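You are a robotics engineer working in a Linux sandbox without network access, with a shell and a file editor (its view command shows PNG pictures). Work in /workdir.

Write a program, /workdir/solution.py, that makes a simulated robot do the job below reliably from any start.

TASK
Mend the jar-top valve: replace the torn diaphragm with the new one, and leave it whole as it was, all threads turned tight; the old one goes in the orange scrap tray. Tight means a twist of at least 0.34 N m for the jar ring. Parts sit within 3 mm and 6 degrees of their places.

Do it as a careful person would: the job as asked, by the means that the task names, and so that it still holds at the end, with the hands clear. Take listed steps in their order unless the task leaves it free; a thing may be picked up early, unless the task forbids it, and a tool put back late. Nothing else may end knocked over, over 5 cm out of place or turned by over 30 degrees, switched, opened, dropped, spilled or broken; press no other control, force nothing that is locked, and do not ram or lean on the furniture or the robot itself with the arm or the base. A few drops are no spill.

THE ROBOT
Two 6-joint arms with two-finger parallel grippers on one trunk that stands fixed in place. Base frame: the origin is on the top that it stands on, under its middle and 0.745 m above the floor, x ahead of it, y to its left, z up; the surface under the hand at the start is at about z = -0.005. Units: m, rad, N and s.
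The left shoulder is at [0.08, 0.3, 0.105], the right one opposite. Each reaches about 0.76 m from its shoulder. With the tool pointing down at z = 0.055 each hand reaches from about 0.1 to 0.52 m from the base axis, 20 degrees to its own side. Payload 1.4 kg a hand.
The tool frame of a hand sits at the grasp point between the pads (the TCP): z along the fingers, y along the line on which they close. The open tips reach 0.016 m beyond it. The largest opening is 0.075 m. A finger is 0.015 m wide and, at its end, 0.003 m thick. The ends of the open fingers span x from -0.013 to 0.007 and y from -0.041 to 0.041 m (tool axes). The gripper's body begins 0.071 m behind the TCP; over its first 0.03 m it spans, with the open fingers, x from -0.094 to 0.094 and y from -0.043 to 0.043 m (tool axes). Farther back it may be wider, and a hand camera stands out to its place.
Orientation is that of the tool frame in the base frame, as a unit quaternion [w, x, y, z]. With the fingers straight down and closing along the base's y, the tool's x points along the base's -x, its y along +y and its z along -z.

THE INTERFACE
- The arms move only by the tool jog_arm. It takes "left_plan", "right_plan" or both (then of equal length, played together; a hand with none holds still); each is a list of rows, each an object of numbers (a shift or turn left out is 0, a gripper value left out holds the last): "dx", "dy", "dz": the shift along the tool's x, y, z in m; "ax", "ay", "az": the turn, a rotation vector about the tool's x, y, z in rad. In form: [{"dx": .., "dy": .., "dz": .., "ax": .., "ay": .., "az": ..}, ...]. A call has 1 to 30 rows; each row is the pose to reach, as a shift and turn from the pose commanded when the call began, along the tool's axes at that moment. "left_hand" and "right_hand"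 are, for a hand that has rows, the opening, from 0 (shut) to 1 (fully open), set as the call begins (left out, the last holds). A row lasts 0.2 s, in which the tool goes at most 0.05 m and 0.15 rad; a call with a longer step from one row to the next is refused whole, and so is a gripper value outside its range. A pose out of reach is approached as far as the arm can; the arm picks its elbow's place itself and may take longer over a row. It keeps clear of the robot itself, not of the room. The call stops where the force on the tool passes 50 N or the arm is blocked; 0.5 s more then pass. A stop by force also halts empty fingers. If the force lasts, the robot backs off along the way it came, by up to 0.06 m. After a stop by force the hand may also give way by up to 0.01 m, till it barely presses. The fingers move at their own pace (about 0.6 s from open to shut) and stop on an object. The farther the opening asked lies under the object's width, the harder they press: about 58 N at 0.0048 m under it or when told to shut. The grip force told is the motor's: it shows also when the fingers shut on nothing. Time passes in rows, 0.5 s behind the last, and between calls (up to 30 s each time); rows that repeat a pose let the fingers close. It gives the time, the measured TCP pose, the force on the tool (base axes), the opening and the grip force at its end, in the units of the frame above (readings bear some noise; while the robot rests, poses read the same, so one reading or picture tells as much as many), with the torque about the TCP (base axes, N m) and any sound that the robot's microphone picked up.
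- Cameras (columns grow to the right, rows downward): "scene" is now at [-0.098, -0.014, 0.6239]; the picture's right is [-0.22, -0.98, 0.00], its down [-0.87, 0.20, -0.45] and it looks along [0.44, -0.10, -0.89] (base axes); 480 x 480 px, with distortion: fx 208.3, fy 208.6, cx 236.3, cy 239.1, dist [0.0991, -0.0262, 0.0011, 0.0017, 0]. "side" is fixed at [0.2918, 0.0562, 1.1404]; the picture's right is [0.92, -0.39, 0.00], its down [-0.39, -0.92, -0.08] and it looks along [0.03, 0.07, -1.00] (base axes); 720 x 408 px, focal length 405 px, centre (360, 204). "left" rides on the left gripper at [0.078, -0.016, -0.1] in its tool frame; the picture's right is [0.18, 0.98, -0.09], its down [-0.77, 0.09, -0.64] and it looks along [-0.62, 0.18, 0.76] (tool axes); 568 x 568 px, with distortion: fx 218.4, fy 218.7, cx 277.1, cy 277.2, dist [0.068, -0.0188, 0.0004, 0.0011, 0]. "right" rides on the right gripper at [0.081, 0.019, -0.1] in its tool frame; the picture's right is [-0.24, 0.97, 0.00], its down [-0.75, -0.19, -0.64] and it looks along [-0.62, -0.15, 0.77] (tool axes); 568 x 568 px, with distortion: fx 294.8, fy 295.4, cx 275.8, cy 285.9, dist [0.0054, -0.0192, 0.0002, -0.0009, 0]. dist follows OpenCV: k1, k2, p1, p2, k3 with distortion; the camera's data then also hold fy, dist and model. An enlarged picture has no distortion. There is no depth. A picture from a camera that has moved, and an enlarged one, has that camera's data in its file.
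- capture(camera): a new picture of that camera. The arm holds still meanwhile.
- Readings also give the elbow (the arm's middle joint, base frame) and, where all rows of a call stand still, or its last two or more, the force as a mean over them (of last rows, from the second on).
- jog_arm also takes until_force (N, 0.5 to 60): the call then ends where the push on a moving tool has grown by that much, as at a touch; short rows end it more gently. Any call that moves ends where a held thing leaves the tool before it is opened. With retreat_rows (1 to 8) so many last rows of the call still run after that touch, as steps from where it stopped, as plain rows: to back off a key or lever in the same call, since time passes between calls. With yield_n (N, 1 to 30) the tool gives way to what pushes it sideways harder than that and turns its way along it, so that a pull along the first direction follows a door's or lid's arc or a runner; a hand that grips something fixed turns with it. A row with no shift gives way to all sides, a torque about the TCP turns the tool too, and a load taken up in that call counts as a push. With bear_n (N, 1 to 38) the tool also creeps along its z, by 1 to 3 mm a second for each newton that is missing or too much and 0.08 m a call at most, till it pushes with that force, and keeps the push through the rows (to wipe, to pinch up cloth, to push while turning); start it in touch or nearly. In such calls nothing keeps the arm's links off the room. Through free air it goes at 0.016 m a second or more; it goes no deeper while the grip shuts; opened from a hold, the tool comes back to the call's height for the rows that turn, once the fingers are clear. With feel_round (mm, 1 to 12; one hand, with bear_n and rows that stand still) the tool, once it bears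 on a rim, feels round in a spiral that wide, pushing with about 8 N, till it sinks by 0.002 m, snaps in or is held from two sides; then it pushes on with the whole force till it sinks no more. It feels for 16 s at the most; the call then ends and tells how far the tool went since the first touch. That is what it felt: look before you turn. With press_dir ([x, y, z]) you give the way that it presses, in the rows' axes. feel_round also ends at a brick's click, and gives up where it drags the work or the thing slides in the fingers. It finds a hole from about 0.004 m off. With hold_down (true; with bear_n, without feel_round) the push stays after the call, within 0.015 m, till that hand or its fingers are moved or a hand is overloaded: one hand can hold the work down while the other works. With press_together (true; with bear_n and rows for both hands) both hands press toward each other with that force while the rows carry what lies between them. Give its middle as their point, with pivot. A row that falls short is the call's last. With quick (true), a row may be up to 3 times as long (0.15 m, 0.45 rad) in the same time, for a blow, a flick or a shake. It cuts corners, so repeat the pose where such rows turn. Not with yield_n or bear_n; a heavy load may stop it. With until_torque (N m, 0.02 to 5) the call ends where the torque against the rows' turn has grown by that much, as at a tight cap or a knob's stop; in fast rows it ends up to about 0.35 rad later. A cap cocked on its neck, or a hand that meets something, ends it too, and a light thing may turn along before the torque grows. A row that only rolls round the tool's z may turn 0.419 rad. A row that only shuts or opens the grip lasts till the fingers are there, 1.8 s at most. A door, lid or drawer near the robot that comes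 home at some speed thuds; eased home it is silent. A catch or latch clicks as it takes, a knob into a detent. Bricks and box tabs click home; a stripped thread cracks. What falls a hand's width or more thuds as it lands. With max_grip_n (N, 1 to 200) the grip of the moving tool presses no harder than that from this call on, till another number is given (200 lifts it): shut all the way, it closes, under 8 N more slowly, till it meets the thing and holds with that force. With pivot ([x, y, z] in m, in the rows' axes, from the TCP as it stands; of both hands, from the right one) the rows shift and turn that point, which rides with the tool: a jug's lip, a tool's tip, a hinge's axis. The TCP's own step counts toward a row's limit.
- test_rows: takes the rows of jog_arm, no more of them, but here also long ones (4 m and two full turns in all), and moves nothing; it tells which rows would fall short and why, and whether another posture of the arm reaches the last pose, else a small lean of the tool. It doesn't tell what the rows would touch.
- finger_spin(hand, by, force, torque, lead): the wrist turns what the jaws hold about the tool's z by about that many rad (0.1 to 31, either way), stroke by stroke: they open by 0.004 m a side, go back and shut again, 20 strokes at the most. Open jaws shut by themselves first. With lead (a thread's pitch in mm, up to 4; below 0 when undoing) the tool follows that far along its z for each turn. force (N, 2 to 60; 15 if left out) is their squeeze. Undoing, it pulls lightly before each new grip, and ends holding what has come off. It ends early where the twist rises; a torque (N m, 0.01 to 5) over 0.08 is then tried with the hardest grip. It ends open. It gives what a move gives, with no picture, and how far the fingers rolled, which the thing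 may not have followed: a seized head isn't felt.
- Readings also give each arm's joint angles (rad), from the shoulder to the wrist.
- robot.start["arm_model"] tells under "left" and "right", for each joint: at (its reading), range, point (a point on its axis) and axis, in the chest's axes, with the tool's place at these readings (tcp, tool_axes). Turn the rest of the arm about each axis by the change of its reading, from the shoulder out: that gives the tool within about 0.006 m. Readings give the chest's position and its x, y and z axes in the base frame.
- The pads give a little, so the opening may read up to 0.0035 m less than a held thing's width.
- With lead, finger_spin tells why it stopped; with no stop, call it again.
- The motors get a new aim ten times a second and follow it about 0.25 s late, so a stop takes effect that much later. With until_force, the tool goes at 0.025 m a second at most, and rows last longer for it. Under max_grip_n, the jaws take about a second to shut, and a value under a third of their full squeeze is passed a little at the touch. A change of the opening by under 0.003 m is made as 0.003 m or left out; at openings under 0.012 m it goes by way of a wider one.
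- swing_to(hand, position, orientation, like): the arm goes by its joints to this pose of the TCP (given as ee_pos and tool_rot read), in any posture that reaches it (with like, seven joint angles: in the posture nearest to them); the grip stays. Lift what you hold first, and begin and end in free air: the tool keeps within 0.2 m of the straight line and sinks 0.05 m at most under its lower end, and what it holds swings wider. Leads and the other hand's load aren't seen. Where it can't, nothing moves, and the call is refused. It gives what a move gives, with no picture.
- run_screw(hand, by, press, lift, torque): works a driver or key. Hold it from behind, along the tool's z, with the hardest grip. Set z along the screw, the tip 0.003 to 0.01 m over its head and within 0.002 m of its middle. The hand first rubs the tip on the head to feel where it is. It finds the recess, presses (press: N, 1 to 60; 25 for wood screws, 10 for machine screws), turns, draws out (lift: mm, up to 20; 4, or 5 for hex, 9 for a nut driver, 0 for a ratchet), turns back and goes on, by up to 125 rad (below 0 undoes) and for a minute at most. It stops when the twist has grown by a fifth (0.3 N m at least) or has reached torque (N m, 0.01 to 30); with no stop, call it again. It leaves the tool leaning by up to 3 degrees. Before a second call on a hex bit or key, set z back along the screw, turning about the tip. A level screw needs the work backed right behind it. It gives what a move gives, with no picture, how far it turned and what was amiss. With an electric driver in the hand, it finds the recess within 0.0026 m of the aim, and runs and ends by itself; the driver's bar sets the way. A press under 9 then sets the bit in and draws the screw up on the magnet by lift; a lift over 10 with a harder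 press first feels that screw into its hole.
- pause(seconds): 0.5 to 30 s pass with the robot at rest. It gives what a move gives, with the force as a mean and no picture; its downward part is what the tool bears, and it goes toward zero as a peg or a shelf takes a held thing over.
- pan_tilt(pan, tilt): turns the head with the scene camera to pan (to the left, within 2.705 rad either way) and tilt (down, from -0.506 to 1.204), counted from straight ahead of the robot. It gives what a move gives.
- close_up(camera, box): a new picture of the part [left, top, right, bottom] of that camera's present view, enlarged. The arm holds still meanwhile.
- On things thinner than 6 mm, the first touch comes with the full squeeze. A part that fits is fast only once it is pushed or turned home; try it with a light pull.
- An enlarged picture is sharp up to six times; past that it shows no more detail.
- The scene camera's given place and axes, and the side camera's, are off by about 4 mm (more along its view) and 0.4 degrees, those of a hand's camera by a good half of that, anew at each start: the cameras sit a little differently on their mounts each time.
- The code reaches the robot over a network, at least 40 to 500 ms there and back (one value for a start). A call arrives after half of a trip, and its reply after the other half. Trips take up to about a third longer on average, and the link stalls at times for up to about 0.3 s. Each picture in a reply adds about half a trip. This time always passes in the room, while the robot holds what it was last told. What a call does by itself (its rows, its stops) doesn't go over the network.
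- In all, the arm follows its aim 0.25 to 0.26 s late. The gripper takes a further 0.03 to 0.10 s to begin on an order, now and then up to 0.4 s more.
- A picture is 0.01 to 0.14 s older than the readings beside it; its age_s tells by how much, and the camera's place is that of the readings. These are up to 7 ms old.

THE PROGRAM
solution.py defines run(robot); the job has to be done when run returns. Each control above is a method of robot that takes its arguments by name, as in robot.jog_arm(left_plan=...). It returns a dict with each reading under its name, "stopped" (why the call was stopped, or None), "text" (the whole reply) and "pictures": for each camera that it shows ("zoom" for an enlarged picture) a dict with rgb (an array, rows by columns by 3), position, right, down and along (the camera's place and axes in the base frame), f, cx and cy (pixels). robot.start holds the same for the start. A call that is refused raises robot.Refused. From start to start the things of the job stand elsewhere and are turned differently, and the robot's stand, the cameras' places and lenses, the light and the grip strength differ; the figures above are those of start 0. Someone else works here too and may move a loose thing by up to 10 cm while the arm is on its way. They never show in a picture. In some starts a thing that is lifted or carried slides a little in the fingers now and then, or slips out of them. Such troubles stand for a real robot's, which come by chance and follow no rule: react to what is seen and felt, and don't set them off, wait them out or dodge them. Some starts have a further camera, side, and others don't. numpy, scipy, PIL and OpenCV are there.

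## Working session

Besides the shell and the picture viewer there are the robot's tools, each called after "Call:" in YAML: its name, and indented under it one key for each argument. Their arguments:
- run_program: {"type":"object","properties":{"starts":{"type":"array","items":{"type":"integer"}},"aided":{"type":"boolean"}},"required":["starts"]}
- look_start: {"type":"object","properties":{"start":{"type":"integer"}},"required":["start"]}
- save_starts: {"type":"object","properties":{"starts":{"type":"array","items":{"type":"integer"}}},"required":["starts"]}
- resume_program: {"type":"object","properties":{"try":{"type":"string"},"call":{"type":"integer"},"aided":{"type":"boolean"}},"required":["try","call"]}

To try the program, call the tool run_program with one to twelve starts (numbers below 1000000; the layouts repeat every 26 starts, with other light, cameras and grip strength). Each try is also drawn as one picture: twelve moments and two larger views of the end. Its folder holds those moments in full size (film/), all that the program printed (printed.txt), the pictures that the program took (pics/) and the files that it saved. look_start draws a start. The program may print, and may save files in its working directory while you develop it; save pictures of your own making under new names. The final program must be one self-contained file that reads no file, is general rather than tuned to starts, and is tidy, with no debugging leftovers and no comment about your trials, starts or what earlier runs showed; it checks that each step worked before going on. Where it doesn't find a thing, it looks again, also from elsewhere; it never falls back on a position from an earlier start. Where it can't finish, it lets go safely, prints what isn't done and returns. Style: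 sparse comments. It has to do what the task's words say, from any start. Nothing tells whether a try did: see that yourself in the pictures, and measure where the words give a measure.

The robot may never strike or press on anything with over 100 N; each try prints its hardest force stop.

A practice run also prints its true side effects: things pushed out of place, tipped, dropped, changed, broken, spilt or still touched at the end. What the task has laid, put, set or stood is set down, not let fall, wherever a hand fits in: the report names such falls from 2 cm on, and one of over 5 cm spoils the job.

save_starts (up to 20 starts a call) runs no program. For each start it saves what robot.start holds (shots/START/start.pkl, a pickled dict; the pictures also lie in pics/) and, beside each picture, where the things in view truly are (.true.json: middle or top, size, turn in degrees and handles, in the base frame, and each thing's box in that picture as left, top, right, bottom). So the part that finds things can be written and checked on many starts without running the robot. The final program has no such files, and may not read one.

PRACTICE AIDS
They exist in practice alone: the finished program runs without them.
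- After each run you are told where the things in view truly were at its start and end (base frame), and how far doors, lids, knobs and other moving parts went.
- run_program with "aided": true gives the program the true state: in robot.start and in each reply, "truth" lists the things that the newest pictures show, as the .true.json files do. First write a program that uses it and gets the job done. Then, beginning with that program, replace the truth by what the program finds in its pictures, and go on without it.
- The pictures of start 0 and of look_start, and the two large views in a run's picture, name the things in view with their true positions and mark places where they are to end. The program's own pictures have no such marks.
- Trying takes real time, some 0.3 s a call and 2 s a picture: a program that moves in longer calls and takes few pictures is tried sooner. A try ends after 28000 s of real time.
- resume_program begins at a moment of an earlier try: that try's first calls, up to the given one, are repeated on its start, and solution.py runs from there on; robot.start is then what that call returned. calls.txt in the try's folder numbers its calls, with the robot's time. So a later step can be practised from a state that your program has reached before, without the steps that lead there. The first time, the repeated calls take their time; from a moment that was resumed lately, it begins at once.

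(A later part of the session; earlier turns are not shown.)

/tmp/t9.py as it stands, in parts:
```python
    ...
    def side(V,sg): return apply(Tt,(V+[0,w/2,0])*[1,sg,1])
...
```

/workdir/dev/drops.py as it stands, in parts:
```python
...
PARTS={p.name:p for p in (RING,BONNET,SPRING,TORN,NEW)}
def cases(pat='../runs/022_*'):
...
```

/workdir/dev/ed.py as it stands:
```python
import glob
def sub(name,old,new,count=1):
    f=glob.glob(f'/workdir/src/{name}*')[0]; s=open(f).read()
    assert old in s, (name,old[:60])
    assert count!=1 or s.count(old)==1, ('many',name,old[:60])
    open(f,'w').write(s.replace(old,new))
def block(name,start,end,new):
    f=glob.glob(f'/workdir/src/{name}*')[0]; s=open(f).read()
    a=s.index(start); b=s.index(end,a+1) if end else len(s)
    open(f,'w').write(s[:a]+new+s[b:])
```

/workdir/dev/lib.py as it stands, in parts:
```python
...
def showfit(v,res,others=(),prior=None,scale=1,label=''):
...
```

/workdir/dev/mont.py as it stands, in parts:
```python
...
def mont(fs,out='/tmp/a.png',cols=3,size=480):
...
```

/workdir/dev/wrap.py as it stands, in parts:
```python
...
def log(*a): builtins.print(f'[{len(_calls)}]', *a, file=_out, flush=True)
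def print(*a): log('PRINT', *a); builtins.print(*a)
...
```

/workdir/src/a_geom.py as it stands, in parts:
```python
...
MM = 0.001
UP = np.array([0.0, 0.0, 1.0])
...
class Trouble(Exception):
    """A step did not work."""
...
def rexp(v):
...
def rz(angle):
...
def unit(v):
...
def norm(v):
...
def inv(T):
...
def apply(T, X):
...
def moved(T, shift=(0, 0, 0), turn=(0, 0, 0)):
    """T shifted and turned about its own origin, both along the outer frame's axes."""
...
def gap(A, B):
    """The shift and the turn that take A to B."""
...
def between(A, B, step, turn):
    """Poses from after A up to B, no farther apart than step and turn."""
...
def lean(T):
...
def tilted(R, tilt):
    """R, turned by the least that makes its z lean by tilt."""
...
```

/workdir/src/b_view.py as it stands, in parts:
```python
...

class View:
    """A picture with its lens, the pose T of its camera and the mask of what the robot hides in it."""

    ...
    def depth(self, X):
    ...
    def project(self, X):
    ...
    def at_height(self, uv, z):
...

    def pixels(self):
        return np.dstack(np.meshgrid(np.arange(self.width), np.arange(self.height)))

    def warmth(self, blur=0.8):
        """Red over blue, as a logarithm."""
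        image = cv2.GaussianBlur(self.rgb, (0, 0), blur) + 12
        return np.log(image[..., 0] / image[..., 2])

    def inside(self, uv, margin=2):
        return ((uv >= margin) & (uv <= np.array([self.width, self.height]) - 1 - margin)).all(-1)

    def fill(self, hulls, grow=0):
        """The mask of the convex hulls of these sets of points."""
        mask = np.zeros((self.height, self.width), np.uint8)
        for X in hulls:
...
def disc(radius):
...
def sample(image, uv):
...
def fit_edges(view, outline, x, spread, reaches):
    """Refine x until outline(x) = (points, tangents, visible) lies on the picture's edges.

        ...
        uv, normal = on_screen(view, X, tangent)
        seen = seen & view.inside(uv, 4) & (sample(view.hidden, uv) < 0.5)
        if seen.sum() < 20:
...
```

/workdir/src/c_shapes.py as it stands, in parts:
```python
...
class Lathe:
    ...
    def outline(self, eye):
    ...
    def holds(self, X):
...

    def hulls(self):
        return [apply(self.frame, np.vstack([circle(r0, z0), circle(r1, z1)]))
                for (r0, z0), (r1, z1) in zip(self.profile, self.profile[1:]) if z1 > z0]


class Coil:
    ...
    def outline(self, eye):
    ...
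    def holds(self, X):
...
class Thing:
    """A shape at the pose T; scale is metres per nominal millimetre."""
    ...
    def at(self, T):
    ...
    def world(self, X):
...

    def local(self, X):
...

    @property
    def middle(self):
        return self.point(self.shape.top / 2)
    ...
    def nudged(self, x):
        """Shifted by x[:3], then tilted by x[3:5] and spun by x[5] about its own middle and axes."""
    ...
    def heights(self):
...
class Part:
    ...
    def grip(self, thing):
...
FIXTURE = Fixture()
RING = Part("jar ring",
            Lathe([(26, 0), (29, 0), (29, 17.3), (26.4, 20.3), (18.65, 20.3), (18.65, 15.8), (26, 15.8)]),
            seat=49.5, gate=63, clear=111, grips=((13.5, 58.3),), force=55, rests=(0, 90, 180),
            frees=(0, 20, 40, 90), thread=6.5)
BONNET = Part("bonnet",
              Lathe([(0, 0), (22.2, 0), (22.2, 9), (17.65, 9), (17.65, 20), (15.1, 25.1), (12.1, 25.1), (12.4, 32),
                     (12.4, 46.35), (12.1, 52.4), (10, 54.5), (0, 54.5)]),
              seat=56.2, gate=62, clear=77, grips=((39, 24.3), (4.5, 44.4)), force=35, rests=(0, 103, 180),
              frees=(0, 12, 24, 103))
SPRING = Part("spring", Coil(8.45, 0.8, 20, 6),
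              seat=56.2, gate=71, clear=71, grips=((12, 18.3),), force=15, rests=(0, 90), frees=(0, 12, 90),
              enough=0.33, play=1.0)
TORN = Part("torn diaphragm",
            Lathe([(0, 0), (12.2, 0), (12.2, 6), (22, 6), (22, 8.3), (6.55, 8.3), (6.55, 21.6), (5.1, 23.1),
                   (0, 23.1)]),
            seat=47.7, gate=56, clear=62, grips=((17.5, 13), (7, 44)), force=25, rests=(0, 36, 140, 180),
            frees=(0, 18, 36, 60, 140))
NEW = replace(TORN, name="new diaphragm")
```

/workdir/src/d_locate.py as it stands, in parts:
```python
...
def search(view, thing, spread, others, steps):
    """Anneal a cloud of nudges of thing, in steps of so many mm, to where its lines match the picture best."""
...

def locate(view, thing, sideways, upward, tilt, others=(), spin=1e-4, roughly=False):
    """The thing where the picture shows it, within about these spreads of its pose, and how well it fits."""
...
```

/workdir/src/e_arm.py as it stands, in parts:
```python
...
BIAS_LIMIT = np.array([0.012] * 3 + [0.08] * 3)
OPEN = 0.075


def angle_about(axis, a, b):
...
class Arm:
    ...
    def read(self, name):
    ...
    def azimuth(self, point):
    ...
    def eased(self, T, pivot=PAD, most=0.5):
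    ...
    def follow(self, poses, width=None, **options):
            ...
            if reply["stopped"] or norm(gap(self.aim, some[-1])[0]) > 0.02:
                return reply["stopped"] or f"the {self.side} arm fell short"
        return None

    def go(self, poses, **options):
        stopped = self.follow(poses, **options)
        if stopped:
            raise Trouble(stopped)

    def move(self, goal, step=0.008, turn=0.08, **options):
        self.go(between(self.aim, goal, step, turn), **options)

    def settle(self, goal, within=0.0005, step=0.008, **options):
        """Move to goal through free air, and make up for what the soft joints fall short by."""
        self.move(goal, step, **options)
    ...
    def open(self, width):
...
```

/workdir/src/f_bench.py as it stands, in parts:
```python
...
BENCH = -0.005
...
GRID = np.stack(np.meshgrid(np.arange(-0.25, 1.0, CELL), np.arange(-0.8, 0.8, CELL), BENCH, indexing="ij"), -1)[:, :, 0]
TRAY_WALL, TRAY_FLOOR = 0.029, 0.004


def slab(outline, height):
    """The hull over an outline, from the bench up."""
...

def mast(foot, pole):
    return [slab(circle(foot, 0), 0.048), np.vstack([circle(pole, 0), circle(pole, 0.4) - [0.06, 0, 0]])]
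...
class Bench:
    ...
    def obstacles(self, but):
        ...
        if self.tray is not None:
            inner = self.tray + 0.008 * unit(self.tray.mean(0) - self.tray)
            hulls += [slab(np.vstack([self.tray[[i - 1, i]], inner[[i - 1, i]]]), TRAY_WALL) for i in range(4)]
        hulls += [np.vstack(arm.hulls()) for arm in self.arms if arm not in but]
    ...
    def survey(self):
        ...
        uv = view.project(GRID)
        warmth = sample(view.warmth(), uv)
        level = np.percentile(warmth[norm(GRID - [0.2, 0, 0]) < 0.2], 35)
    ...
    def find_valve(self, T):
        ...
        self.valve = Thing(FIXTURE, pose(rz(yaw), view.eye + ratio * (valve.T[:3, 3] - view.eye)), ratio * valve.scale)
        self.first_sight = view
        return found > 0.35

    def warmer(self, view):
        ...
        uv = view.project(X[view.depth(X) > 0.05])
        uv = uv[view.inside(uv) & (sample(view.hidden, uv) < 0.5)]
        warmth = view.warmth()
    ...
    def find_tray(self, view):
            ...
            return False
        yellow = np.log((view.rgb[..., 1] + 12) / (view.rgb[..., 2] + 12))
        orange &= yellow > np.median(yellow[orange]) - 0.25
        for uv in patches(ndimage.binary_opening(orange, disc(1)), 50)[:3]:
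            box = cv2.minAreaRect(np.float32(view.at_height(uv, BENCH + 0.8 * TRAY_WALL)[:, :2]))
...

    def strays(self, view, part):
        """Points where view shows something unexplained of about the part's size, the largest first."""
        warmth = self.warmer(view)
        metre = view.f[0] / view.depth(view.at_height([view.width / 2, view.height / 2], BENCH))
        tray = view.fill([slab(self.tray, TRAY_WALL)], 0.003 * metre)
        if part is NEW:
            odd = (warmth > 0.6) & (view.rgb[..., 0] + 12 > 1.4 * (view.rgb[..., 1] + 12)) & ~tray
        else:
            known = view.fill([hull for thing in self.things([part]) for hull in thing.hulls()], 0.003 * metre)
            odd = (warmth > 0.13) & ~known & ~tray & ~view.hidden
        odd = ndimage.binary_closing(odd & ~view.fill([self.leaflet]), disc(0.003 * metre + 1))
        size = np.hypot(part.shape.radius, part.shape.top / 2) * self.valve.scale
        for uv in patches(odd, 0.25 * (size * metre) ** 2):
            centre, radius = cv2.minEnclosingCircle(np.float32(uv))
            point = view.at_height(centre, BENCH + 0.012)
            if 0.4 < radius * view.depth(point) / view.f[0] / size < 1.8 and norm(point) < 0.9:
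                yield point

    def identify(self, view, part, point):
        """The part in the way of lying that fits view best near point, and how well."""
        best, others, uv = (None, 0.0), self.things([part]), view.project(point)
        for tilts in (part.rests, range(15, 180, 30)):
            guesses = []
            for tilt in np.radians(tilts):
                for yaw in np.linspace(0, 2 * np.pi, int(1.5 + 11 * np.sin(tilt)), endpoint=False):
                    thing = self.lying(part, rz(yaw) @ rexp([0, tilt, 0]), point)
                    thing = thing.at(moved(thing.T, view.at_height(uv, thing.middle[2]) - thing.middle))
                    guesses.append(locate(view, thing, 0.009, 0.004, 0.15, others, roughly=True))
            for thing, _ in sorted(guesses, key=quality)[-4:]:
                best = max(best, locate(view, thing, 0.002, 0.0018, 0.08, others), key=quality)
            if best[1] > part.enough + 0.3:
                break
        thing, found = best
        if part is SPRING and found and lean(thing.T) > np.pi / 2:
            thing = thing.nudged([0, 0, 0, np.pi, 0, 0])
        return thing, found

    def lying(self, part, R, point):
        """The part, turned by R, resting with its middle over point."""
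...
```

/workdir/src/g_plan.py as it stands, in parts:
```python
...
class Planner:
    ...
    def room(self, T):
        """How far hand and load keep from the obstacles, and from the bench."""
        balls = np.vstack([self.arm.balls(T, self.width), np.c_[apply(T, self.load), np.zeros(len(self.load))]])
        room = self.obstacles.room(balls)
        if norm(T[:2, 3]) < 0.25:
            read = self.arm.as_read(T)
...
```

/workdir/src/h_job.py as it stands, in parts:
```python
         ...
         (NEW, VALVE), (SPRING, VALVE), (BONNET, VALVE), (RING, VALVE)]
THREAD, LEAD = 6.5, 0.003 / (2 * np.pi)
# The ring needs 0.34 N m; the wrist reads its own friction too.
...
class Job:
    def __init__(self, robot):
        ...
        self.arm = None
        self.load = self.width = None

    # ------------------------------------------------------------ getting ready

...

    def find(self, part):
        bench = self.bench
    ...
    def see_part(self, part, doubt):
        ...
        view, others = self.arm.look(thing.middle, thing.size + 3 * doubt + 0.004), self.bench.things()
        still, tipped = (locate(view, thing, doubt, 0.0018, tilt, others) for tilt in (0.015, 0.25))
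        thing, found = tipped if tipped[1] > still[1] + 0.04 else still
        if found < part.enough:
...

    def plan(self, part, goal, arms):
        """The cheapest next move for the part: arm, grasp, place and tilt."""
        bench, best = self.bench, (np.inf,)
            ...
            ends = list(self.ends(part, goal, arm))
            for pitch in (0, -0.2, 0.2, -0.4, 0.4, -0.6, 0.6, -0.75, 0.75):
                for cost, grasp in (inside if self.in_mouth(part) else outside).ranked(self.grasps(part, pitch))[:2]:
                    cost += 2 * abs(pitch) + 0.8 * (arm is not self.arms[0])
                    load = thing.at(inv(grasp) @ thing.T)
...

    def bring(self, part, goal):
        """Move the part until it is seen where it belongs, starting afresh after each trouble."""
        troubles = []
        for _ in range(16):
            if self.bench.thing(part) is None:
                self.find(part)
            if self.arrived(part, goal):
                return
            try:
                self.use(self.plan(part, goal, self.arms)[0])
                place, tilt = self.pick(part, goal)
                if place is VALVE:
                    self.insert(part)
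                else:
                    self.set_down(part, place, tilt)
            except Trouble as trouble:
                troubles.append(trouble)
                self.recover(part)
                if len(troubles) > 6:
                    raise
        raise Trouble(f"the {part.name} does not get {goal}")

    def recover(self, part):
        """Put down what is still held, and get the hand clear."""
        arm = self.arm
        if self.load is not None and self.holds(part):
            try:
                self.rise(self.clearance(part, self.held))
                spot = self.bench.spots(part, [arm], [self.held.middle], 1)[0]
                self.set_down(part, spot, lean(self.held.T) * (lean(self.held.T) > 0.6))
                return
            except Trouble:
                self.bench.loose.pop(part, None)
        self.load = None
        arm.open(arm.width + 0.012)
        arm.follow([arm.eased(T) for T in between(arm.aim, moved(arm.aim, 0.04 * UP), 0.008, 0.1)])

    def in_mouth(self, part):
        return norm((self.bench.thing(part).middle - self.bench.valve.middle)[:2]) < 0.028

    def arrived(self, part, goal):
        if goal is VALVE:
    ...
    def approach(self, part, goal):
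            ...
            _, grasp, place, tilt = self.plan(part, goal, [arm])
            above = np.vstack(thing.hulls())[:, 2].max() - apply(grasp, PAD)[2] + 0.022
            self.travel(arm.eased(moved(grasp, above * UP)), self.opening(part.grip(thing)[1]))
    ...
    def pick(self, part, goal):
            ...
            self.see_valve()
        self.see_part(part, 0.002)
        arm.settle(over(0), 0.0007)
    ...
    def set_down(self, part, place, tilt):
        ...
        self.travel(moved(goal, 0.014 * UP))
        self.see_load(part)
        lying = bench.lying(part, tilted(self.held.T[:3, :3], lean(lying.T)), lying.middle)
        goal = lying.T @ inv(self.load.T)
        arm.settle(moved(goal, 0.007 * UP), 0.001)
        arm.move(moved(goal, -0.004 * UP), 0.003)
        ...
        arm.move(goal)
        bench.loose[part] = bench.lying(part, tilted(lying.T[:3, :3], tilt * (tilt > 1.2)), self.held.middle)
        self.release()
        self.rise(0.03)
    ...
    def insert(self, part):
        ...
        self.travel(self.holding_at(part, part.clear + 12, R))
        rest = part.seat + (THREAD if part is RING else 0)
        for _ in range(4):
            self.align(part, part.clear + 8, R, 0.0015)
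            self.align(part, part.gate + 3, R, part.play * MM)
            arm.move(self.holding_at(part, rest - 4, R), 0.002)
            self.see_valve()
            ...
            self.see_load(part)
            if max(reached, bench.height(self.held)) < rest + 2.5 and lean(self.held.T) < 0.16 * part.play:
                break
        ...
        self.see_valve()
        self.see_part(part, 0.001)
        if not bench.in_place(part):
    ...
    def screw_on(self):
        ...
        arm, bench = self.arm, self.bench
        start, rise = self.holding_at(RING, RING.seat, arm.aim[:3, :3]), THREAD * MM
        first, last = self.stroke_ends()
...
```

```bash
cd /workdir && python3 - <<'E'
import sys; sys.path.insert(0,'dev')
from ed import *
sub('f','''                best = max(best, locate(view, thing, 0.002, 0.0018, 0.08, others), key=quality)
            if best[1] > part.enough + 0.3:
''','''                thing, found = locate(view, thing, 0.002, 0.0018, 0.08, others)
                best = max(best, (thing, found * credit(view, thing, others)), key=quality)
            if best[1] > 0.47:
''')
sub('d','def locate(view','''def credit(view, thing, others):
    """How much a fit counts: less where little of the thing shows, or where it would cut into the others."""
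    X, _, alone = thing.outline(view.eye, [])
    uv = view.project(X)
    shown = thing.outline(view.eye, others)[2] & view.inside(uv) & (sample(view.hidden, uv) < 0.5)
    cutting = np.any([other.shape.holds(other.local(X)) for other in others], 0)
    return min(1.6 * shown.sum() / alone.sum(), 1) * min(1.3 - 2 * cutting.mean(), 1)


def locate(view''')
E
cat > dev/t_neg.py <<'E'
from drops import *
cv2.setNumThreads(1)
rng=np.random.default_rng(0); k=int(sys.argv[1])
for i,(s,p,b,c,views) in enumerate(cases()):
    if i%2!=k: continue
    t=c['true']; out=[]
    v=next(views('mouth')); th,q=b.identify(v,p,b.in_valve(p,p.rest).middle)
    if b.in_mouth(t): print('POS',p.name[:4],s,f'{q:.2f} e={norm(th.middle-t)/MM:.0f}'); continue
    print('NEG',p.name[:4],'mouth',s,f'{q:.2f}')
    o=[x for x in PARTS.values() if x.shape is not p.shape and x is not NEW]; o=o[rng.integers(len(o))]
    print('NEG',o.name[:4],'other',s+p.name[:1],f'{b.identify(next(views("true")),o,t)[1]:.2f}')
    for v in views('handtrue'):
        x=b.valve.local(t); x=b.valve.world([np.clip(x[0],-85,85),32*np.sign(x[1]),20])
        if v.inside(v.project(x),60) and norm(x-t)>0.03: print('NEG',o.name[:4],'plate',s,f'{b.identify(v,o,x)[1]:.2f}',flush=True)
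E
cd dev; export OMP_NUM_THREADS=1 OPENBLAS_NUM_THREADS=1; (python3 t_neg.py 0 > /tmp/o0 & python3 t_neg.py 1 > /tmp/o1; wait); sort /tmp/o0 /tmp/o1 | awk '{k=$1" "$2" "($1=="NEG"?$3:""); if(k!=p) printf "\n%s: ",k; p=k; printf "%s ", ($1=="NEG"? $4":"$5 : $3":"$4"("$5")")}'
```

```text
NEG bonn mouth: 12:0.32 13:0.31 14:0.27 15:0.28 16:0.29 17:0.32 19:0.27 20:0.31 22:0.35 23:0.31 
NEG bonn other: 12s:0.17 12t:0.30 16j:0.42 17n:0.35 19n:0.21 19s:0.23 21n:0.29 21t:0.34 22n:0.52 22s:0.15 23j:0.39 
NEG bonn plate: 12:0.30 17:0.22 19:0.17 19:0.29 21:0.26 23:0.15 
NEG jar mouth: 12:0.58 13:0.36 16:0.33 17:0.34 20:0.34 21:0.17 23:0.26 
NEG jar other: 13s:0.51 13t:0.50 14b:0.24 14n:0.43 14t:0.52 15b:0.48 15n:0.50 15t:0.55 16b:0.17 16s:0.03 16t:0.31 
NEG jar plate: 13:0.54 14:0.48 15:0.28 15:0.47 16:0.41 
NEG new mouth: 14:0.35 15:0.35 16:0.38 17:0.35 18:0.27 19:0.37 20:0.38 21:0.29 22:0.34 
NEG spri mouth: 12:0.45 13:0.41 16:0.40 19:0.39 20:0.39 22:0.43 23:0.42 
NEG spri other: 13b:0.35 13j:0.27 16n:0.39 17b:0.18 18n:0.52 18t:0.27 19b:0.35 20j:0.25 20n:0.28 20t:0.24 21j:0.29 22b:0.31 22t:0.25 
NEG spri plate: 16:0.40 18:0.25 20:0.33 21:0.33 22:0.23 22:0.32 
NEG torn mouth: 12:0.38 13:0.36 14:0.34 15:0.36 16:0.39 18:0.28 20:0.39 21:0.29 22:0.36 
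NEG torn other: 12b:0.26 12j:0.32 17j:0.46 20b:0.27 20s:0.28 23b:0.20 23s:0.23 
NEG torn plate: 12:0.27 17:0.16 20:0.27 20:0.36 23:0.47 
POS bonn : 18:0.60(e=2) 21:0.58(e=1) 
POS jar : 14:0.53(e=39) 15:0.35(e=2) 18:0.48(e=45) 19:0.47(e=39) 22:0.46(e=2) 
POS new : 12:0.39(e=5) 13:0.58(e=3) 23:0.57(e=2) 
POS spri : 14:0.67(e=2) 15:0.63(e=1) 17:0.67(e=2) 18:0.69(e=2) 21:0.72(e=1) 
POS torn : 17:0.59(e=2) 19:0.51(e=2) 23:0.59(e=1) 
```

```bash
cd /workdir/dev && cat > t.py <<'E'
from drops import *
ims=[]
for s,p,b,c,views in cases():
    t=c['true']
    for S,P,kind,o in [('14',RING,'mouth',RING),('12',RING,'mouth',RING),('13',SPRING,'true',RING),('15',TORN,'true',RING),('22',NEW,'true',BONNET),('18',NEW,'true',SPRING),('16',TORN,'mouth',TORN),('12',SPRING,'mouth',SPRING)]:
        if s==S and p is P:
            v=next(views(kind)); th,q=b.identify(v,o,b.in_valve(p,p.rest).middle if kind=='mouth' else t)
            ims.append(showfit(v,th,b.things(),label=f'{s} {o.name} {q:.2f}'))
mont(ims,cols=4,size=400)
E
python3 t.py
```

```text
(no output)
```

View /tmp/a.png

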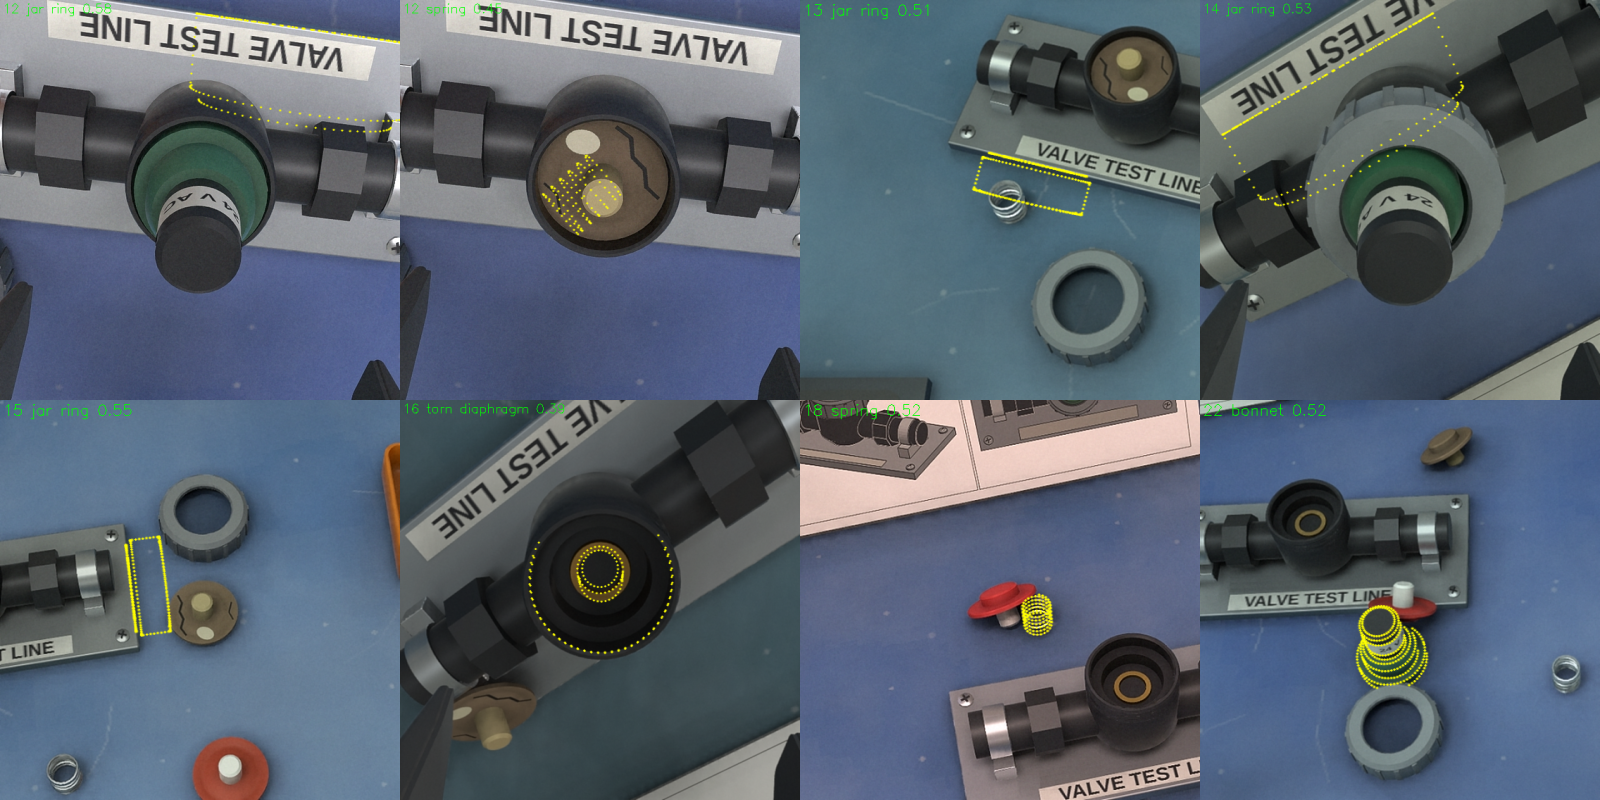

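```bash
cd /workdir && python3 - <<'E'
import sys; sys.path.insert(0,'dev')
from ed import *
block('d','def credit(','def locate(','')
s=open('src/d_locate.py').read().rstrip('\n')+'''


def judged(view, fit, others, reach):
    """A fit that began from a wild guess, scored anew so that each spot of the picture counts once."""
    thing, found = fit
    if isinstance(thing.shape, Coil):
        return (thing.nudged([0, 0, 0, np.pi, 0, 0]) if lean(thing.T) > np.pi / 2 else thing), 0.85 * found
    X, tangent, seen = thing.outline(view.eye, others)
    spots = np.round(view.project(X[seen]) * view.depth(thing.middle) / view.f[0] / 0.002)
    keep = np.flatnonzero(seen)[np.unique(spots, axis=0, return_index=True)[1]]
    return thing, fit_edges(view, lambda x, _: (X[keep] + x, tangent[keep], True), np.zeros(3), [1e-4] * 3, [reach])[1]


'''
open('src/d_locate.py','w').write(s)
block('f','    def identify(self','    def lying(self','''    def identify(self, view, part, point):
        """The part in the way of lying that fits view best near point, and how well."""
        fits, others, uv = [], self.things([part]), view.project(point)
        for tilts in (part.rests, range(15, 180, 30)):
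            guesses = []
            for tilt in np.radians(tilts):
                for yaw in np.linspace(0, 2 * np.pi, int(1.5 + 11 * np.sin(tilt)), endpoint=False):
                    thing = self.lying(part, rz(yaw) @ rexp([0, tilt, 0]), point)
                    thing = thing.at(moved(thing.T, view.at_height(uv, thing.middle[2]) - thing.middle))
                    guess = locate(view, thing, 0.009, 0.004, 0.15, others, roughly=True)
                    guesses.append(judged(view, guess, others, 8))
            for thing, _ in sorted(guesses, key=quality)[-4:]:
                fits.append(judged(view, locate(view, thing, 0.002, 0.0018, 0.08, others), others, 3))
            if max(map(quality, fits)) > SURE:
                break
        return max(fits, key=quality)

''')
sub('f','TRAY_WALL, TRAY_FLOOR = 0.029, 0.004\n','TRAY_WALL, TRAY_FLOOR = 0.029, 0.004\n# How well a lost part has to fit to be worth a try, and to end the search.\nLIKELY, SURE = 0.28, 0.42\n')
E
cat > dev/t_neg.py <<'E'
from drops import *
cv2.setNumThreads(1)
rng=np.random.default_rng(0); k=int(sys.argv[1])
for i,(s,p,b,c,views) in enumerate(cases()):
    if i%2!=k: continue
    t=c['true']; out=[]
    def pos(kind,th,q):
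        e=norm(th.middle-t)/MM; dt=abs(np.degrees(lean(th.T))-(c['tilt']%180 if p is SPRING else c['tilt'])); print('POS',p.name[:4],kind,s,f'{q:.2f}'+(f'(e{e:.0f},t{dt:.0f})' if e>9 or dt>9 else ''))
    v=next(views('mouth')); th,q=b.identify(v,p,b.in_valve(p,p.rest).middle)
    if b.in_mouth(t): pos('mouth',th,q); continue
    print('NEG',p.name[:4],'mouth',s,f'{q:.2f}')
    pos('bench',*b.identify(next(views('true')),p,t+rng.normal(size=3)*[.004,.004,0]))
    o=[x for x in PARTS.values() if x.shape is not p.shape and x is not NEW]; o=o[rng.integers(len(o))]
    def neg(kind,v,x):
        th,q=b.identify(v,o,x)
        if b.thing(o) is None or norm(b.thing(o).middle-th.middle)>0.012: print('NEG',o.name[:4],kind,s+p.name[:1],f'{q:.2f}',flush=True)
    neg('other',next(views("true")),t)
    for v in views('handtrue'):
        x=b.valve.local(t); x=b.valve.world([np.clip(x[0],-85,85),32*np.sign(x[1]),20])
        if v.inside(v.project(x),60) and norm(x-t)>0.03: neg('plate',v,x)
E
cat > dev/t_neg.sh <<'E'
cd /workdir/dev; export OMP_NUM_THREADS=1 OPENBLAS_NUM_THREADS=1; (python3 t_neg.py 0 > /tmp/o0 & python3 t_neg.py 1 > /tmp/o1; wait); sort /tmp/o0 /tmp/o1 | awk '{k=$1" "$2" "$3; if(k!=p) printf "\n%s: ",k; p=k; printf "%s ", $4":"substr($5,3)}'
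E
bash dev/t_neg.sh
```

```text
Still running in the background as job /tmp/bash_jobs.1000/83dc3c36c8ea (pid 5805).
```

```bash
cat /tmp/bash_jobs.1000/83dc3c36c8ea/std{out,err}; cd /workdir && python3 - <<'E'
import sys; sys.path.insert(0,'dev')
from ed import *
# ---- bench
sub('b','''    def pixels(self):
        return np.dstack(np.meshgrid(np.arange(self.width), np.arange(self.height)))

    def warmth(self, blur=0.8):
        """Red over blue, as a logarithm."""
        image = cv2.GaussianBlur(self.rgb, (0, 0), blur) + 12
        return np.log(image[..., 0] / image[..., 2])
''','''    def tint(self, over=RED, under=BLUE):
        """One colour over another, as a logarithm."""
        image = cv2.GaussianBlur(self.rgb, (0, 0), 0.8) + 12
        return np.log(image[..., over] / image[..., under])
''')
sub('b','''class View:
''','''RED, GREEN, BLUE = range(3)


class View:
''')
sub('f','view.warmth()','view.tint()',2)
sub('f','''        self.first_sight = view
''','')
sub('f','''        yellow = np.log((view.rgb[..., 1] + 12) / (view.rgb[..., 2] + 12))
        orange &= yellow > np.median(yellow[orange]) - 0.25
''','''        yellow = np.log((view.rgb[..., GREEN] + 12) / (view.rgb[..., BLUE] + 12))
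        orange &= yellow > np.median(yellow[orange]) - 0.25
''')
sub('f','''            inner = self.tray + 0.008 * unit(self.tray.mean(0) - self.tray)
''','''            inner = inset(self.tray, 0.008)
''')
sub('f','''def mast(foot''','''def inset(corners, by):
    return corners + by * unit(corners.mean(0) - corners)


def mast(foot''')
block('f','    def strays(self','    def identify(self','''    def strays(self, view, part):
        """Points where view shows something unexplained of about the part's size, the largest first."""
        warmth = self.warmer(view)
        metre = view.f[0] / view.depth(view.at_height([view.width / 2, view.height / 2], BENCH))
        known = view.fill([hull for thing in self.things([part]) for hull in thing.hulls()], 0.003 * metre)
        if part is NEW:
            odd = (warmth > 0.6) & (view.tint(RED, GREEN) > 0.32)
        else:
            odd = (warmth > 0.13) & ~known & ~view.hidden
        odd &= ~view.fill([slab(self.tray, TRAY_WALL)], 0.003 * metre) & ~view.fill([self.leaflet])
        tray = view.fill([inset(self.tray, 0.012) + TRAY_WALL * UP]) & ~known & ~view.hidden
        if tray.any():
            yellow = view.tint(GREEN, BLUE)
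            odd |= tray & (yellow < np.median(yellow[tray]) - 0.35)
        size = np.hypot(part.shape.radius, part.shape.top / 2) * self.valve.scale
        for uv in patches(ndimage.binary_closing(odd, disc(0.003 * metre + 1)), 0.25 * (size * metre) ** 2):
            centre, radius = cv2.minEnclosingCircle(np.float32(uv))
            point = view.at_height(centre, BENCH + 0.012)
            if 0.4 < radius * view.depth(point) / view.f[0] / size < 1.8 and unit(view.eye - point)[2] > 0.45:
                yield point

''')
# ---- arm
sub('e','''    def go(self, poses, **options):
        stopped = self.follow(poses, **options)
        if stopped:
            raise Trouble(stopped)
''','''    def go(self, poses, **options):
        """Follow poses to their end; where the robot will not go on, come back the same way."""
        way = [self.aim] + poses
        stopped = self.follow(poses, **options)
        if stopped == FELL_SHORT:
            reached = np.argmin([norm(gap(self.aim, T)[0]) for T in way])
            self.follow(way[:max(reached, 1)][::-1])
        if stopped:
            raise Trouble(stopped)
''')
sub('e','''f"the {self.side} arm fell short"''','FELL_SHORT')
sub('e','OPEN = 0.075\n','OPEN = 0.075\nFELL_SHORT = "an arm fell short"\n')
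sub('e','''    def hulls(self):
        """The hulls of the hand''','''    def own_room(self, balls):
        """How far the hand is from where the robot would stop it short of its own shoulder and upper arm."""
        shoulder = self.base + rz(self.azimuth(balls[-1])) @ [0.02, 0, 0.105]
        spine = np.vstack([np.linspace(self.base, shoulder, 6), np.linspace(shoulder, balls[-5, :3], 12)])
        return (norm(balls[:-5, None, :3] - spine) - balls[:-5, 3:]).min() - 0.048

    def hulls(self):
        """The hulls of the hand''')
sub('g','''        balls = np.vstack([self.arm.balls(T, self.width), np.c_[apply(T, self.load), np.zeros(len(self.load))]])
        room = self.obstacles.room(balls)
''','''        own = self.arm.balls(T, self.width)
        balls = np.vstack([own, np.c_[apply(T, self.load), np.zeros(len(self.load))]])
        room = min(self.obstacles.room(balls), self.arm.own_room(own))
''')
# ---- job
sub('h','THREAD, LEAD = 6.5, 0.003 / (2 * np.pi)','LEAD = 0.003 / (2 * np.pi)')
sub('h','''        self.load = self.width = None
''','''        self.load = self.width = None
        self.finds, self.failed = [], []
''')
block('h','    def find(self, part)','    @property\n    def held','''    def sights(self, part):
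        """Enlarged pictures of the places where a lost part may lie, each with its place."""
        bench = self.bench

        def by_hand(points):
            return ((self.arm.look(point, 0.06), point) for point in points)

        if self.arm is not None:
            yield from by_hand(bench.strays(self.arm.look(), part))
        for whole, roll in zip(self.scenes(), (0, 1.8, -1.8)):
            for view in (whole, bench.scene(bench.valve.middle, 0.17)):
                yield from ((bench.scene(point, 0.06), point) for point in bench.strays(view, part))
            self.use(self.arms[0])
            if self.face(bench.valve.middle, roll):
                yield from by_hand([bench.in_valve(part, part.rest).middle, *bench.strays(self.arm.look(), part)])
        yield from by_hand(bench.valve.world(list(product(range(-75, 76, 30), (-33, 33), [18]))))

    def find(self, part):
        """Look until the part is surely seen, else take the best sight; a place found before counts for less."""
        best = None, LIKELY
        for view, point in self.sights(part):
            thing, found = self.bench.identify(view, part, point)
            found -= 0.05 * sum(norm(thing.middle - place) < 0.015 for place in self.finds)
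            best = max(best, (thing, found), key=quality)
            if found > SURE:
                break
        if best[0] is None:
            raise Trouble(f"the {part.name} is not to be seen")
        self.bench.loose[part] = best[0]
        self.finds.append(best[0].middle)

''')
sub('h','''        still, tipped = (locate(view, thing, doubt, 0.0018, tilt, others) for tilt in (0.015, 0.25))
''','''        still, tipped = (locate(view, thing, doubt, max(doubt / 3, 0.0018), tilt, others) for tilt in (0.015, 0.25))
''')
sub('h','self.see_part(part, 0.001)','self.see_part(part, 0.002)')
sub('h','''            for pitch in (0, -0.2, 0.2, -0.4, 0.4, -0.6, 0.6, -0.75, 0.75):
                for cost, grasp in (inside if self.in_mouth(part) else outside).ranked(self.grasps(part, pitch))[:2]:
''','''            taking = inside if self.in_mouth(part) else outside
            for pitch in (0, -0.2, 0.2, -0.4, 0.4, -0.6, 0.6, -0.75, 0.75):
                for cost, grasp in taking.ranked(self.grasps(part, pitch), self.failures)[:2]:
''')
sub('h','''    def plan(self, part, goal, arms):
''','''    def failures(self, grasp):
        return sum(norm(shift) < 0.01 and norm(turn) < 0.45 for shift, turn in (gap(T, grasp) for T in self.failed))

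    def refuge(self, part):
        """A spot and a tilt at which the hand can put its load down."""
        planner = Planner(self.bench, self.arm, self.opening(self.width), [part])
        for tilt, spot in product(np.radians(part.frees), self.bench.spots(part, [self.arm], [self.held.middle], 12)):
            if self.settings(planner, part, self.load, self.held.T[:3, :3], spot, tilt):
                return spot, tilt
        raise Trouble(f"there is no place for the {part.name}")

    def plan(self, part, goal, arms):
''')
block('h','    def bring(self','    def arrived(self','''    def bring(self, part, goal):
        """Move the part until it is seen where it belongs, starting afresh after each trouble."""
        self.failed = []
        for _ in range(20):
            if self.bench.thing(part) is None:
                self.find(part)
            if self.arrived(part, goal):
                return
            arm, grasp = self.plan(part, goal, self.arms)[:2]
            try:
                self.use(arm)
                place, tilt = self.pick(part, goal)
                if place is VALVE:
                    self.insert(part)
                else:
                    self.set_down(part, place, tilt)
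            except Trouble:
                self.failed.append(grasp)
                self.recover(part)
                if len(self.failed) > 8:
                    raise
        raise Trouble(f"the {part.name} does not get {goal}")

    def recover(self, part):
        """Put down what is still held, and get the hand clear."""
        arm = self.arm
        try:
            if self.load is not None and self.holds(part):
                self.rise(self.clearance(part, self.held))
                return self.set_down(part, *self.refuge(part))
        except Trouble:
            self.bench.forget(part)
        if self.load is not None and self.holds(part):
            height = self.held.heights().min() - self.bench.floor(self.held.middle)
            arm.follow(between(arm.aim, moved(arm.aim, -height * UP), 0.005, 0.1), until_force=10)
        self.load = None
        arm.open(arm.width + 0.012)
        arm.follow([arm.eased(T) for T in between(arm.aim, moved(arm.aim, 0.04 * UP), 0.008, 0.1)])

    def in_mouth(self, part):
        return self.bench.in_mouth(self.bench.thing(part).middle)

''')
sub('h','np.vstack(thing.hulls())[:, 2].max()','thing.heights().max()')
sub('h','''        bench.loose[part] = bench.lying(part, tilted(lying.T[:3, :3], tilt * (tilt > 1.2)), self.held.middle)
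''','''        rest = min(np.radians(part.rests), key=lambda rest: abs(rest - tilt + 0.01))
        bench.loose[part] = bench.lying(part, tilted(lying.T[:3, :3], rest), self.held.middle)
''')
sub('h','''            self.see_load(part)
            shift, turn = gap(self.arm.tool''','''            self.see_load(part)
            if lean(self.load.T) < np.pi - 0.4:
                raise Trouble(f"the {part.name} has swung in the fingers")
            shift, turn = gap(self.arm.tool''')
sub('h','''        rest = part.seat + (THREAD if part is RING else 0)
''','')
sub('h','self.holding_at(part, rest - 4, R)','self.holding_at(part, part.rest - 4, R)')
sub('h','< rest + 2.5 and','< part.rest + 2.5 and')
sub('h','THREAD * MM','RING.thread * MM')
sub('c','frees=(0, 12, 90),','frees=(0, 12, 22, 90),')
E
cat > dev/t_plan.py <<'E'
from drops import *
from replay import replay
cv2.setNumThreads(1); k=int(sys.argv[1]); J={}
for i,(s,p,b,c,views) in enumerate(cases()):
    if int(s)%2!=k or (len(sys.argv)>2 and p.name[:3]+s not in sys.argv): continue
    t=c['true']
    if c['tilt']%(180 if p is SPRING else 360)<5: continue
    f=f'/tmp/id_{s}{p.name[:3]}.pkl'
    if not os.path.exists(f):
        th,q=b.identify(next(views('mouth' if b.in_mouth(t) else 'true')),p,t); pickle.dump(th.T,open(f,'wb'))
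    th=Thing(p.shape,pickle.load(open(f,'rb')),b.valve.scale)
    class R: start=pickle.load(open(f'../runs/022_start{s}/start.pkl','rb'))
    j=Job(R); j.bench=b; b.arms=j.arms; b.loose[p]=th; goal=TRAY if p is TORN else VALVE; out=[]; t0=time.time()
    for n in range(6):
        try: arm,g,place,tilt=j.plan(p,goal,j.arms)
        except Trouble as e: out.append('NONE'); break
        th=b.loose[p]; load=th.at(inv(g)@th.T)
        pl=Planner(b,arm,j.opening(p.grip(th)[1]),[p]+j.arms+[FIXTURE]*(place is VALVE))
        T=j.settings(pl,p,load,th.T[:3,:3],place,tilt)[0][1]; new=load.at(T@load.T)
        out.append(f'{arm.side[0]} {180-np.degrees(lean(g)):.0f}>{180-np.degrees(lean(T)):.0f} '+(place[-5:] if isinstance(place,str) else f't{np.degrees(tilt):.0f}'))
        if isinstance(place,str): break
        rest=min(np.radians(p.rests),key=lambda r:abs(r-tilt+0.01)); b.loose[p]=b.lying(p,tilted(new.T[:3,:3],rest),new.middle)
    print(p.name[:3],s,c['tilt'],'|'.join(out),f'{time.time()-t0:.0f}s',flush=True)
E
cd dev; export OMP_NUM_THREADS=1 OPENBLAS_NUM_THREADS=1; (timeout 560 python3 t_plan.py 0 > /tmp/o0 & timeout 560 python3 t_plan.py 1 > /tmp/o1; wait); echo; sort /tmp/o0 /tmp/o1
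```

```text
NEG bonn mouth: 12:28 13:27 14:23 15:23 16:25 17:23 19:26 20:26 22:31 23:24 
NEG bonn other: 12j:24 13j:30 14t:27 16n:23 
NEG bonn plate: 12j:21 16n:25 
NEG jar mouth: 12:31 13:25 16:22 17:21 20:18 21:19 23:21 
NEG jar other: 12b:24 12s:09 12t:47 13b:21 14b:23 14n:24 15n:37 15t:39 17b:22 17n:27 19b:20 19s:30 21n:28 22s:11 22t:17 23b:19 
NEG jar plate: 12t:39 14b:30 15n:31 15t:23 17n:33 19s:40 22t:47 
NEG new mouth: 14:43 15:43 16:38 17:33 18:29 19:42 20:38 21:32 22:32 
NEG spri mouth: 12:37 13:35 16:35 19:33 20:33 22:36 23:35 
NEG spri other: 13t:26 15b:28 16b:29 16j:23 16t:24 17j:21 18t:23 19n:24 20n:24 20t:20 21t:29 22n:24 23j:23 
NEG spri plate: 16b:27 17j:00 18n:21 19n:32 20n:32 21t:30 23j:27 
NEG torn mouth: 12:36 13:33 14:42 15:33 16:34 18:29 20:33 21:29 22:32 
NEG torn other: 13s:44 16s:04 20b:31 20j:30 20s:31 21j:39 22b:32 23s:20 
NEG torn plate: 13s:28 20b:33 20s:24 21j:30 22b:38 23s:44 
POS bonn bench: 12:48 13:49 14:63 15:50 16:53 17:46 19:51 20:61 22:56 23:55 
POS bonn mouth: 18:60 21:56 
POS jar bench: 12:49 13:40 16:48 17:43 20:57 21:49 23:51 
POS jar mouth: 14:37 15:35 18:45 19:37 22:47 
POS new bench: 14:57 15:42 16:50 17:60 18:50 19:45 20:57 21:69 22:54 
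POS new mouth: 12:40 13:55 23:53 
POS spri bench: 12:36(e8,t25) 13:44 16:22(e16,t12) 19:44 20:37(e2,t18) 22:40(e5,t24) 23:43 
POS spri mouth: 14:57 15:53 17:57 18:59 21:61 
POS torn bench: 12:49(e18,t19) 13:47 14:49 15:48 16:49 18:52 20:44 21:50 22:46 
POS torn mouth: 17:54 19:52 23:55 
bon 12 103 NONE 0s
bon 13 103 l 11>13 t103|l 34>57 t12|l 0>0 valve 3s
bon 14 103 l 11>13 t103|l 23>56 t24|l 0>0 valve 2s
bon 15 103 NONE 0s
bon 16 103 l 23>57 t24|l 0>0 valve 3s
bon 17 103 NONE 0s
bon 18 12 l 24>12 valve 0s
bon 19 103 NONE 0s
bon 20 180 NONE 3s
bon 23 103 l 23>56 t24|l 0>0 valve 2s
jar 16 180 NONE 5s
jar 18 17 l 0>16 valve 0s
jar 21 177 r 43>43 t90|r 11>39 t40|l 0>0 valve 5s
jar 22 17 l 8>15 valve 0s
new 12 127 l 23>44 t60|l 23>13 valve 2s
new 13 39 l 23>15 valve 0s
new 14 25 r 6>24 t0|l 0>0 valve 1s
new 15 142 l 0>0 t140|l 0>0 t140|l 34>46 t60|l 23>13 valve 5s
new 16 141 NONE 0s
new 18 139 l 0>0 t140|l 34>46 t60|l 0>36 t0|l 0>0 valve 4s
new 19 139 l 34>45 t60|l 23>13 valve 3s
new 20 35 l 24>11 valve 0s
new 21 41 l 23>17 valve 0s
new 22 46 l 0>46 t0|l 0>0 valve 1s
new 23 58 l 43>15 valve 1s
spr 12 90 r 0>43 t22|l 0>0 valve 2s
spr 16 90 NONE 0s
spr 19 90 l 0>0 t90|l 34>44 t12|l 0>0 valve 2s
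spr 23 90 l 34>33 t22|l 0>0 valve 2s
tor 12 141 l 23>23  tray 0s
tor 14 140 r 5>5  tray 3s
tor 16 36 r 0>36  tray 1s
tor 20 141 NONE 0s
tor 21 141 r 7>7  tray 0s
tor 22 141 l 11>11  tray 1s
```

```bash
cd /workdir/dev && python3 - <<'E'
from ed import *
sub('d','''    X, tangent, seen = thing.outline(view.eye, others)
    spots = np.round(view.project(X[seen]) * view.depth(thing.middle) / view.f[0] / 0.002)
    keep = np.flatnonzero(seen)[np.unique(spots, axis=0, return_index=True)[1]]
    return thing, fit_edges(view, lambda x, _: (X[keep] + x, tangent[keep], True), np.zeros(3), [1e-4] * 3, [reach])[1]
''','''    X, tangent, seen = thing.outline(view.eye, others)
    uv = view.project(X)
    seen &= view.shows(uv)
    spots = np.round(uv[seen] * view.depth(thing.middle) / view.f[0] / 0.002)
    keep = np.flatnonzero(seen)[np.unique(spots, axis=0, return_index=True)[1]]
    found = fit_edges(view, lambda x, _: (X[keep] + x, tangent[keep], True), np.zeros(3), [1e-4] * 3, [reach])[1]
    return thing, found * min(len(keep) / 140, 1)
''')
sub('b','''    def inside(self, uv, margin=2):
        return ((uv >= margin) & (uv <= np.array([self.width, self.height]) - 1 - margin)).all(-1)
''','''    def inside(self, uv, margin=2):
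        return ((uv >= margin) & (uv <= np.array([self.width, self.height]) - 1 - margin)).all(-1)

    def shows(self, uv):
        return self.inside(uv, 4) & (sample(self.hidden, uv) < 0.5)
''')
sub('b','seen = seen & view.inside(uv, 4) & (sample(view.hidden, uv) < 0.5)','seen = seen & view.shows(uv)')
sub('f','uv = uv[view.inside(uv) & (sample(view.hidden, uv) < 0.5)]','uv = uv[view.shows(uv)]')
E
cat > t.py <<'E'
from drops import *
ims=[]
for s,p,b,c,views in cases():
    f=f'/tmp/id_{s}{p.name[:3]}.pkl'
    if not os.path.exists(f): continue
    v=next(views('mouth' if b.in_mouth(c['true']) else 'true')); th=Thing(p.shape,pickle.load(open(f,'rb')),b.valve.scale)
    if p is not SPRING:
        X,_,seen=th.outline(v.eye,b.things()); print(p.name[:3],c['tilt'],len(np.unique(np.round(v.project(X[seen])*v.depth(th.middle)/v.f[0]/.002),axis=0)),end='; ')
    if p.name[:3]+s in 'bon12 bon15 bon17 bon19 bon20 jar16 new16 spr16 tor20'.split():
        ims.append(showfit(v,th,b.things(),label=f'{s} {p.name}'))
mont(ims,cols=5,size=330)
E
python3 t.py
```

```text
bon 103 174; tor 141 84; new 127 113; bon 103 176; new 39 120; bon 103 225; tor 140 116; new 25 116; bon 103 181; new 142 123; jar 180 286; bon 103 179; tor 36 95; new 141 126; bon 103 173; jar 17 185; bon 12 280; new 139 131; bon 103 189; new 139 130; bon 180 159; tor 141 116; new 35 102; jar 177 268; tor 141 131; new 41 124; jar 17 187; tor 141 117; new 46 91; bon 103 192; new 58 107; 
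```

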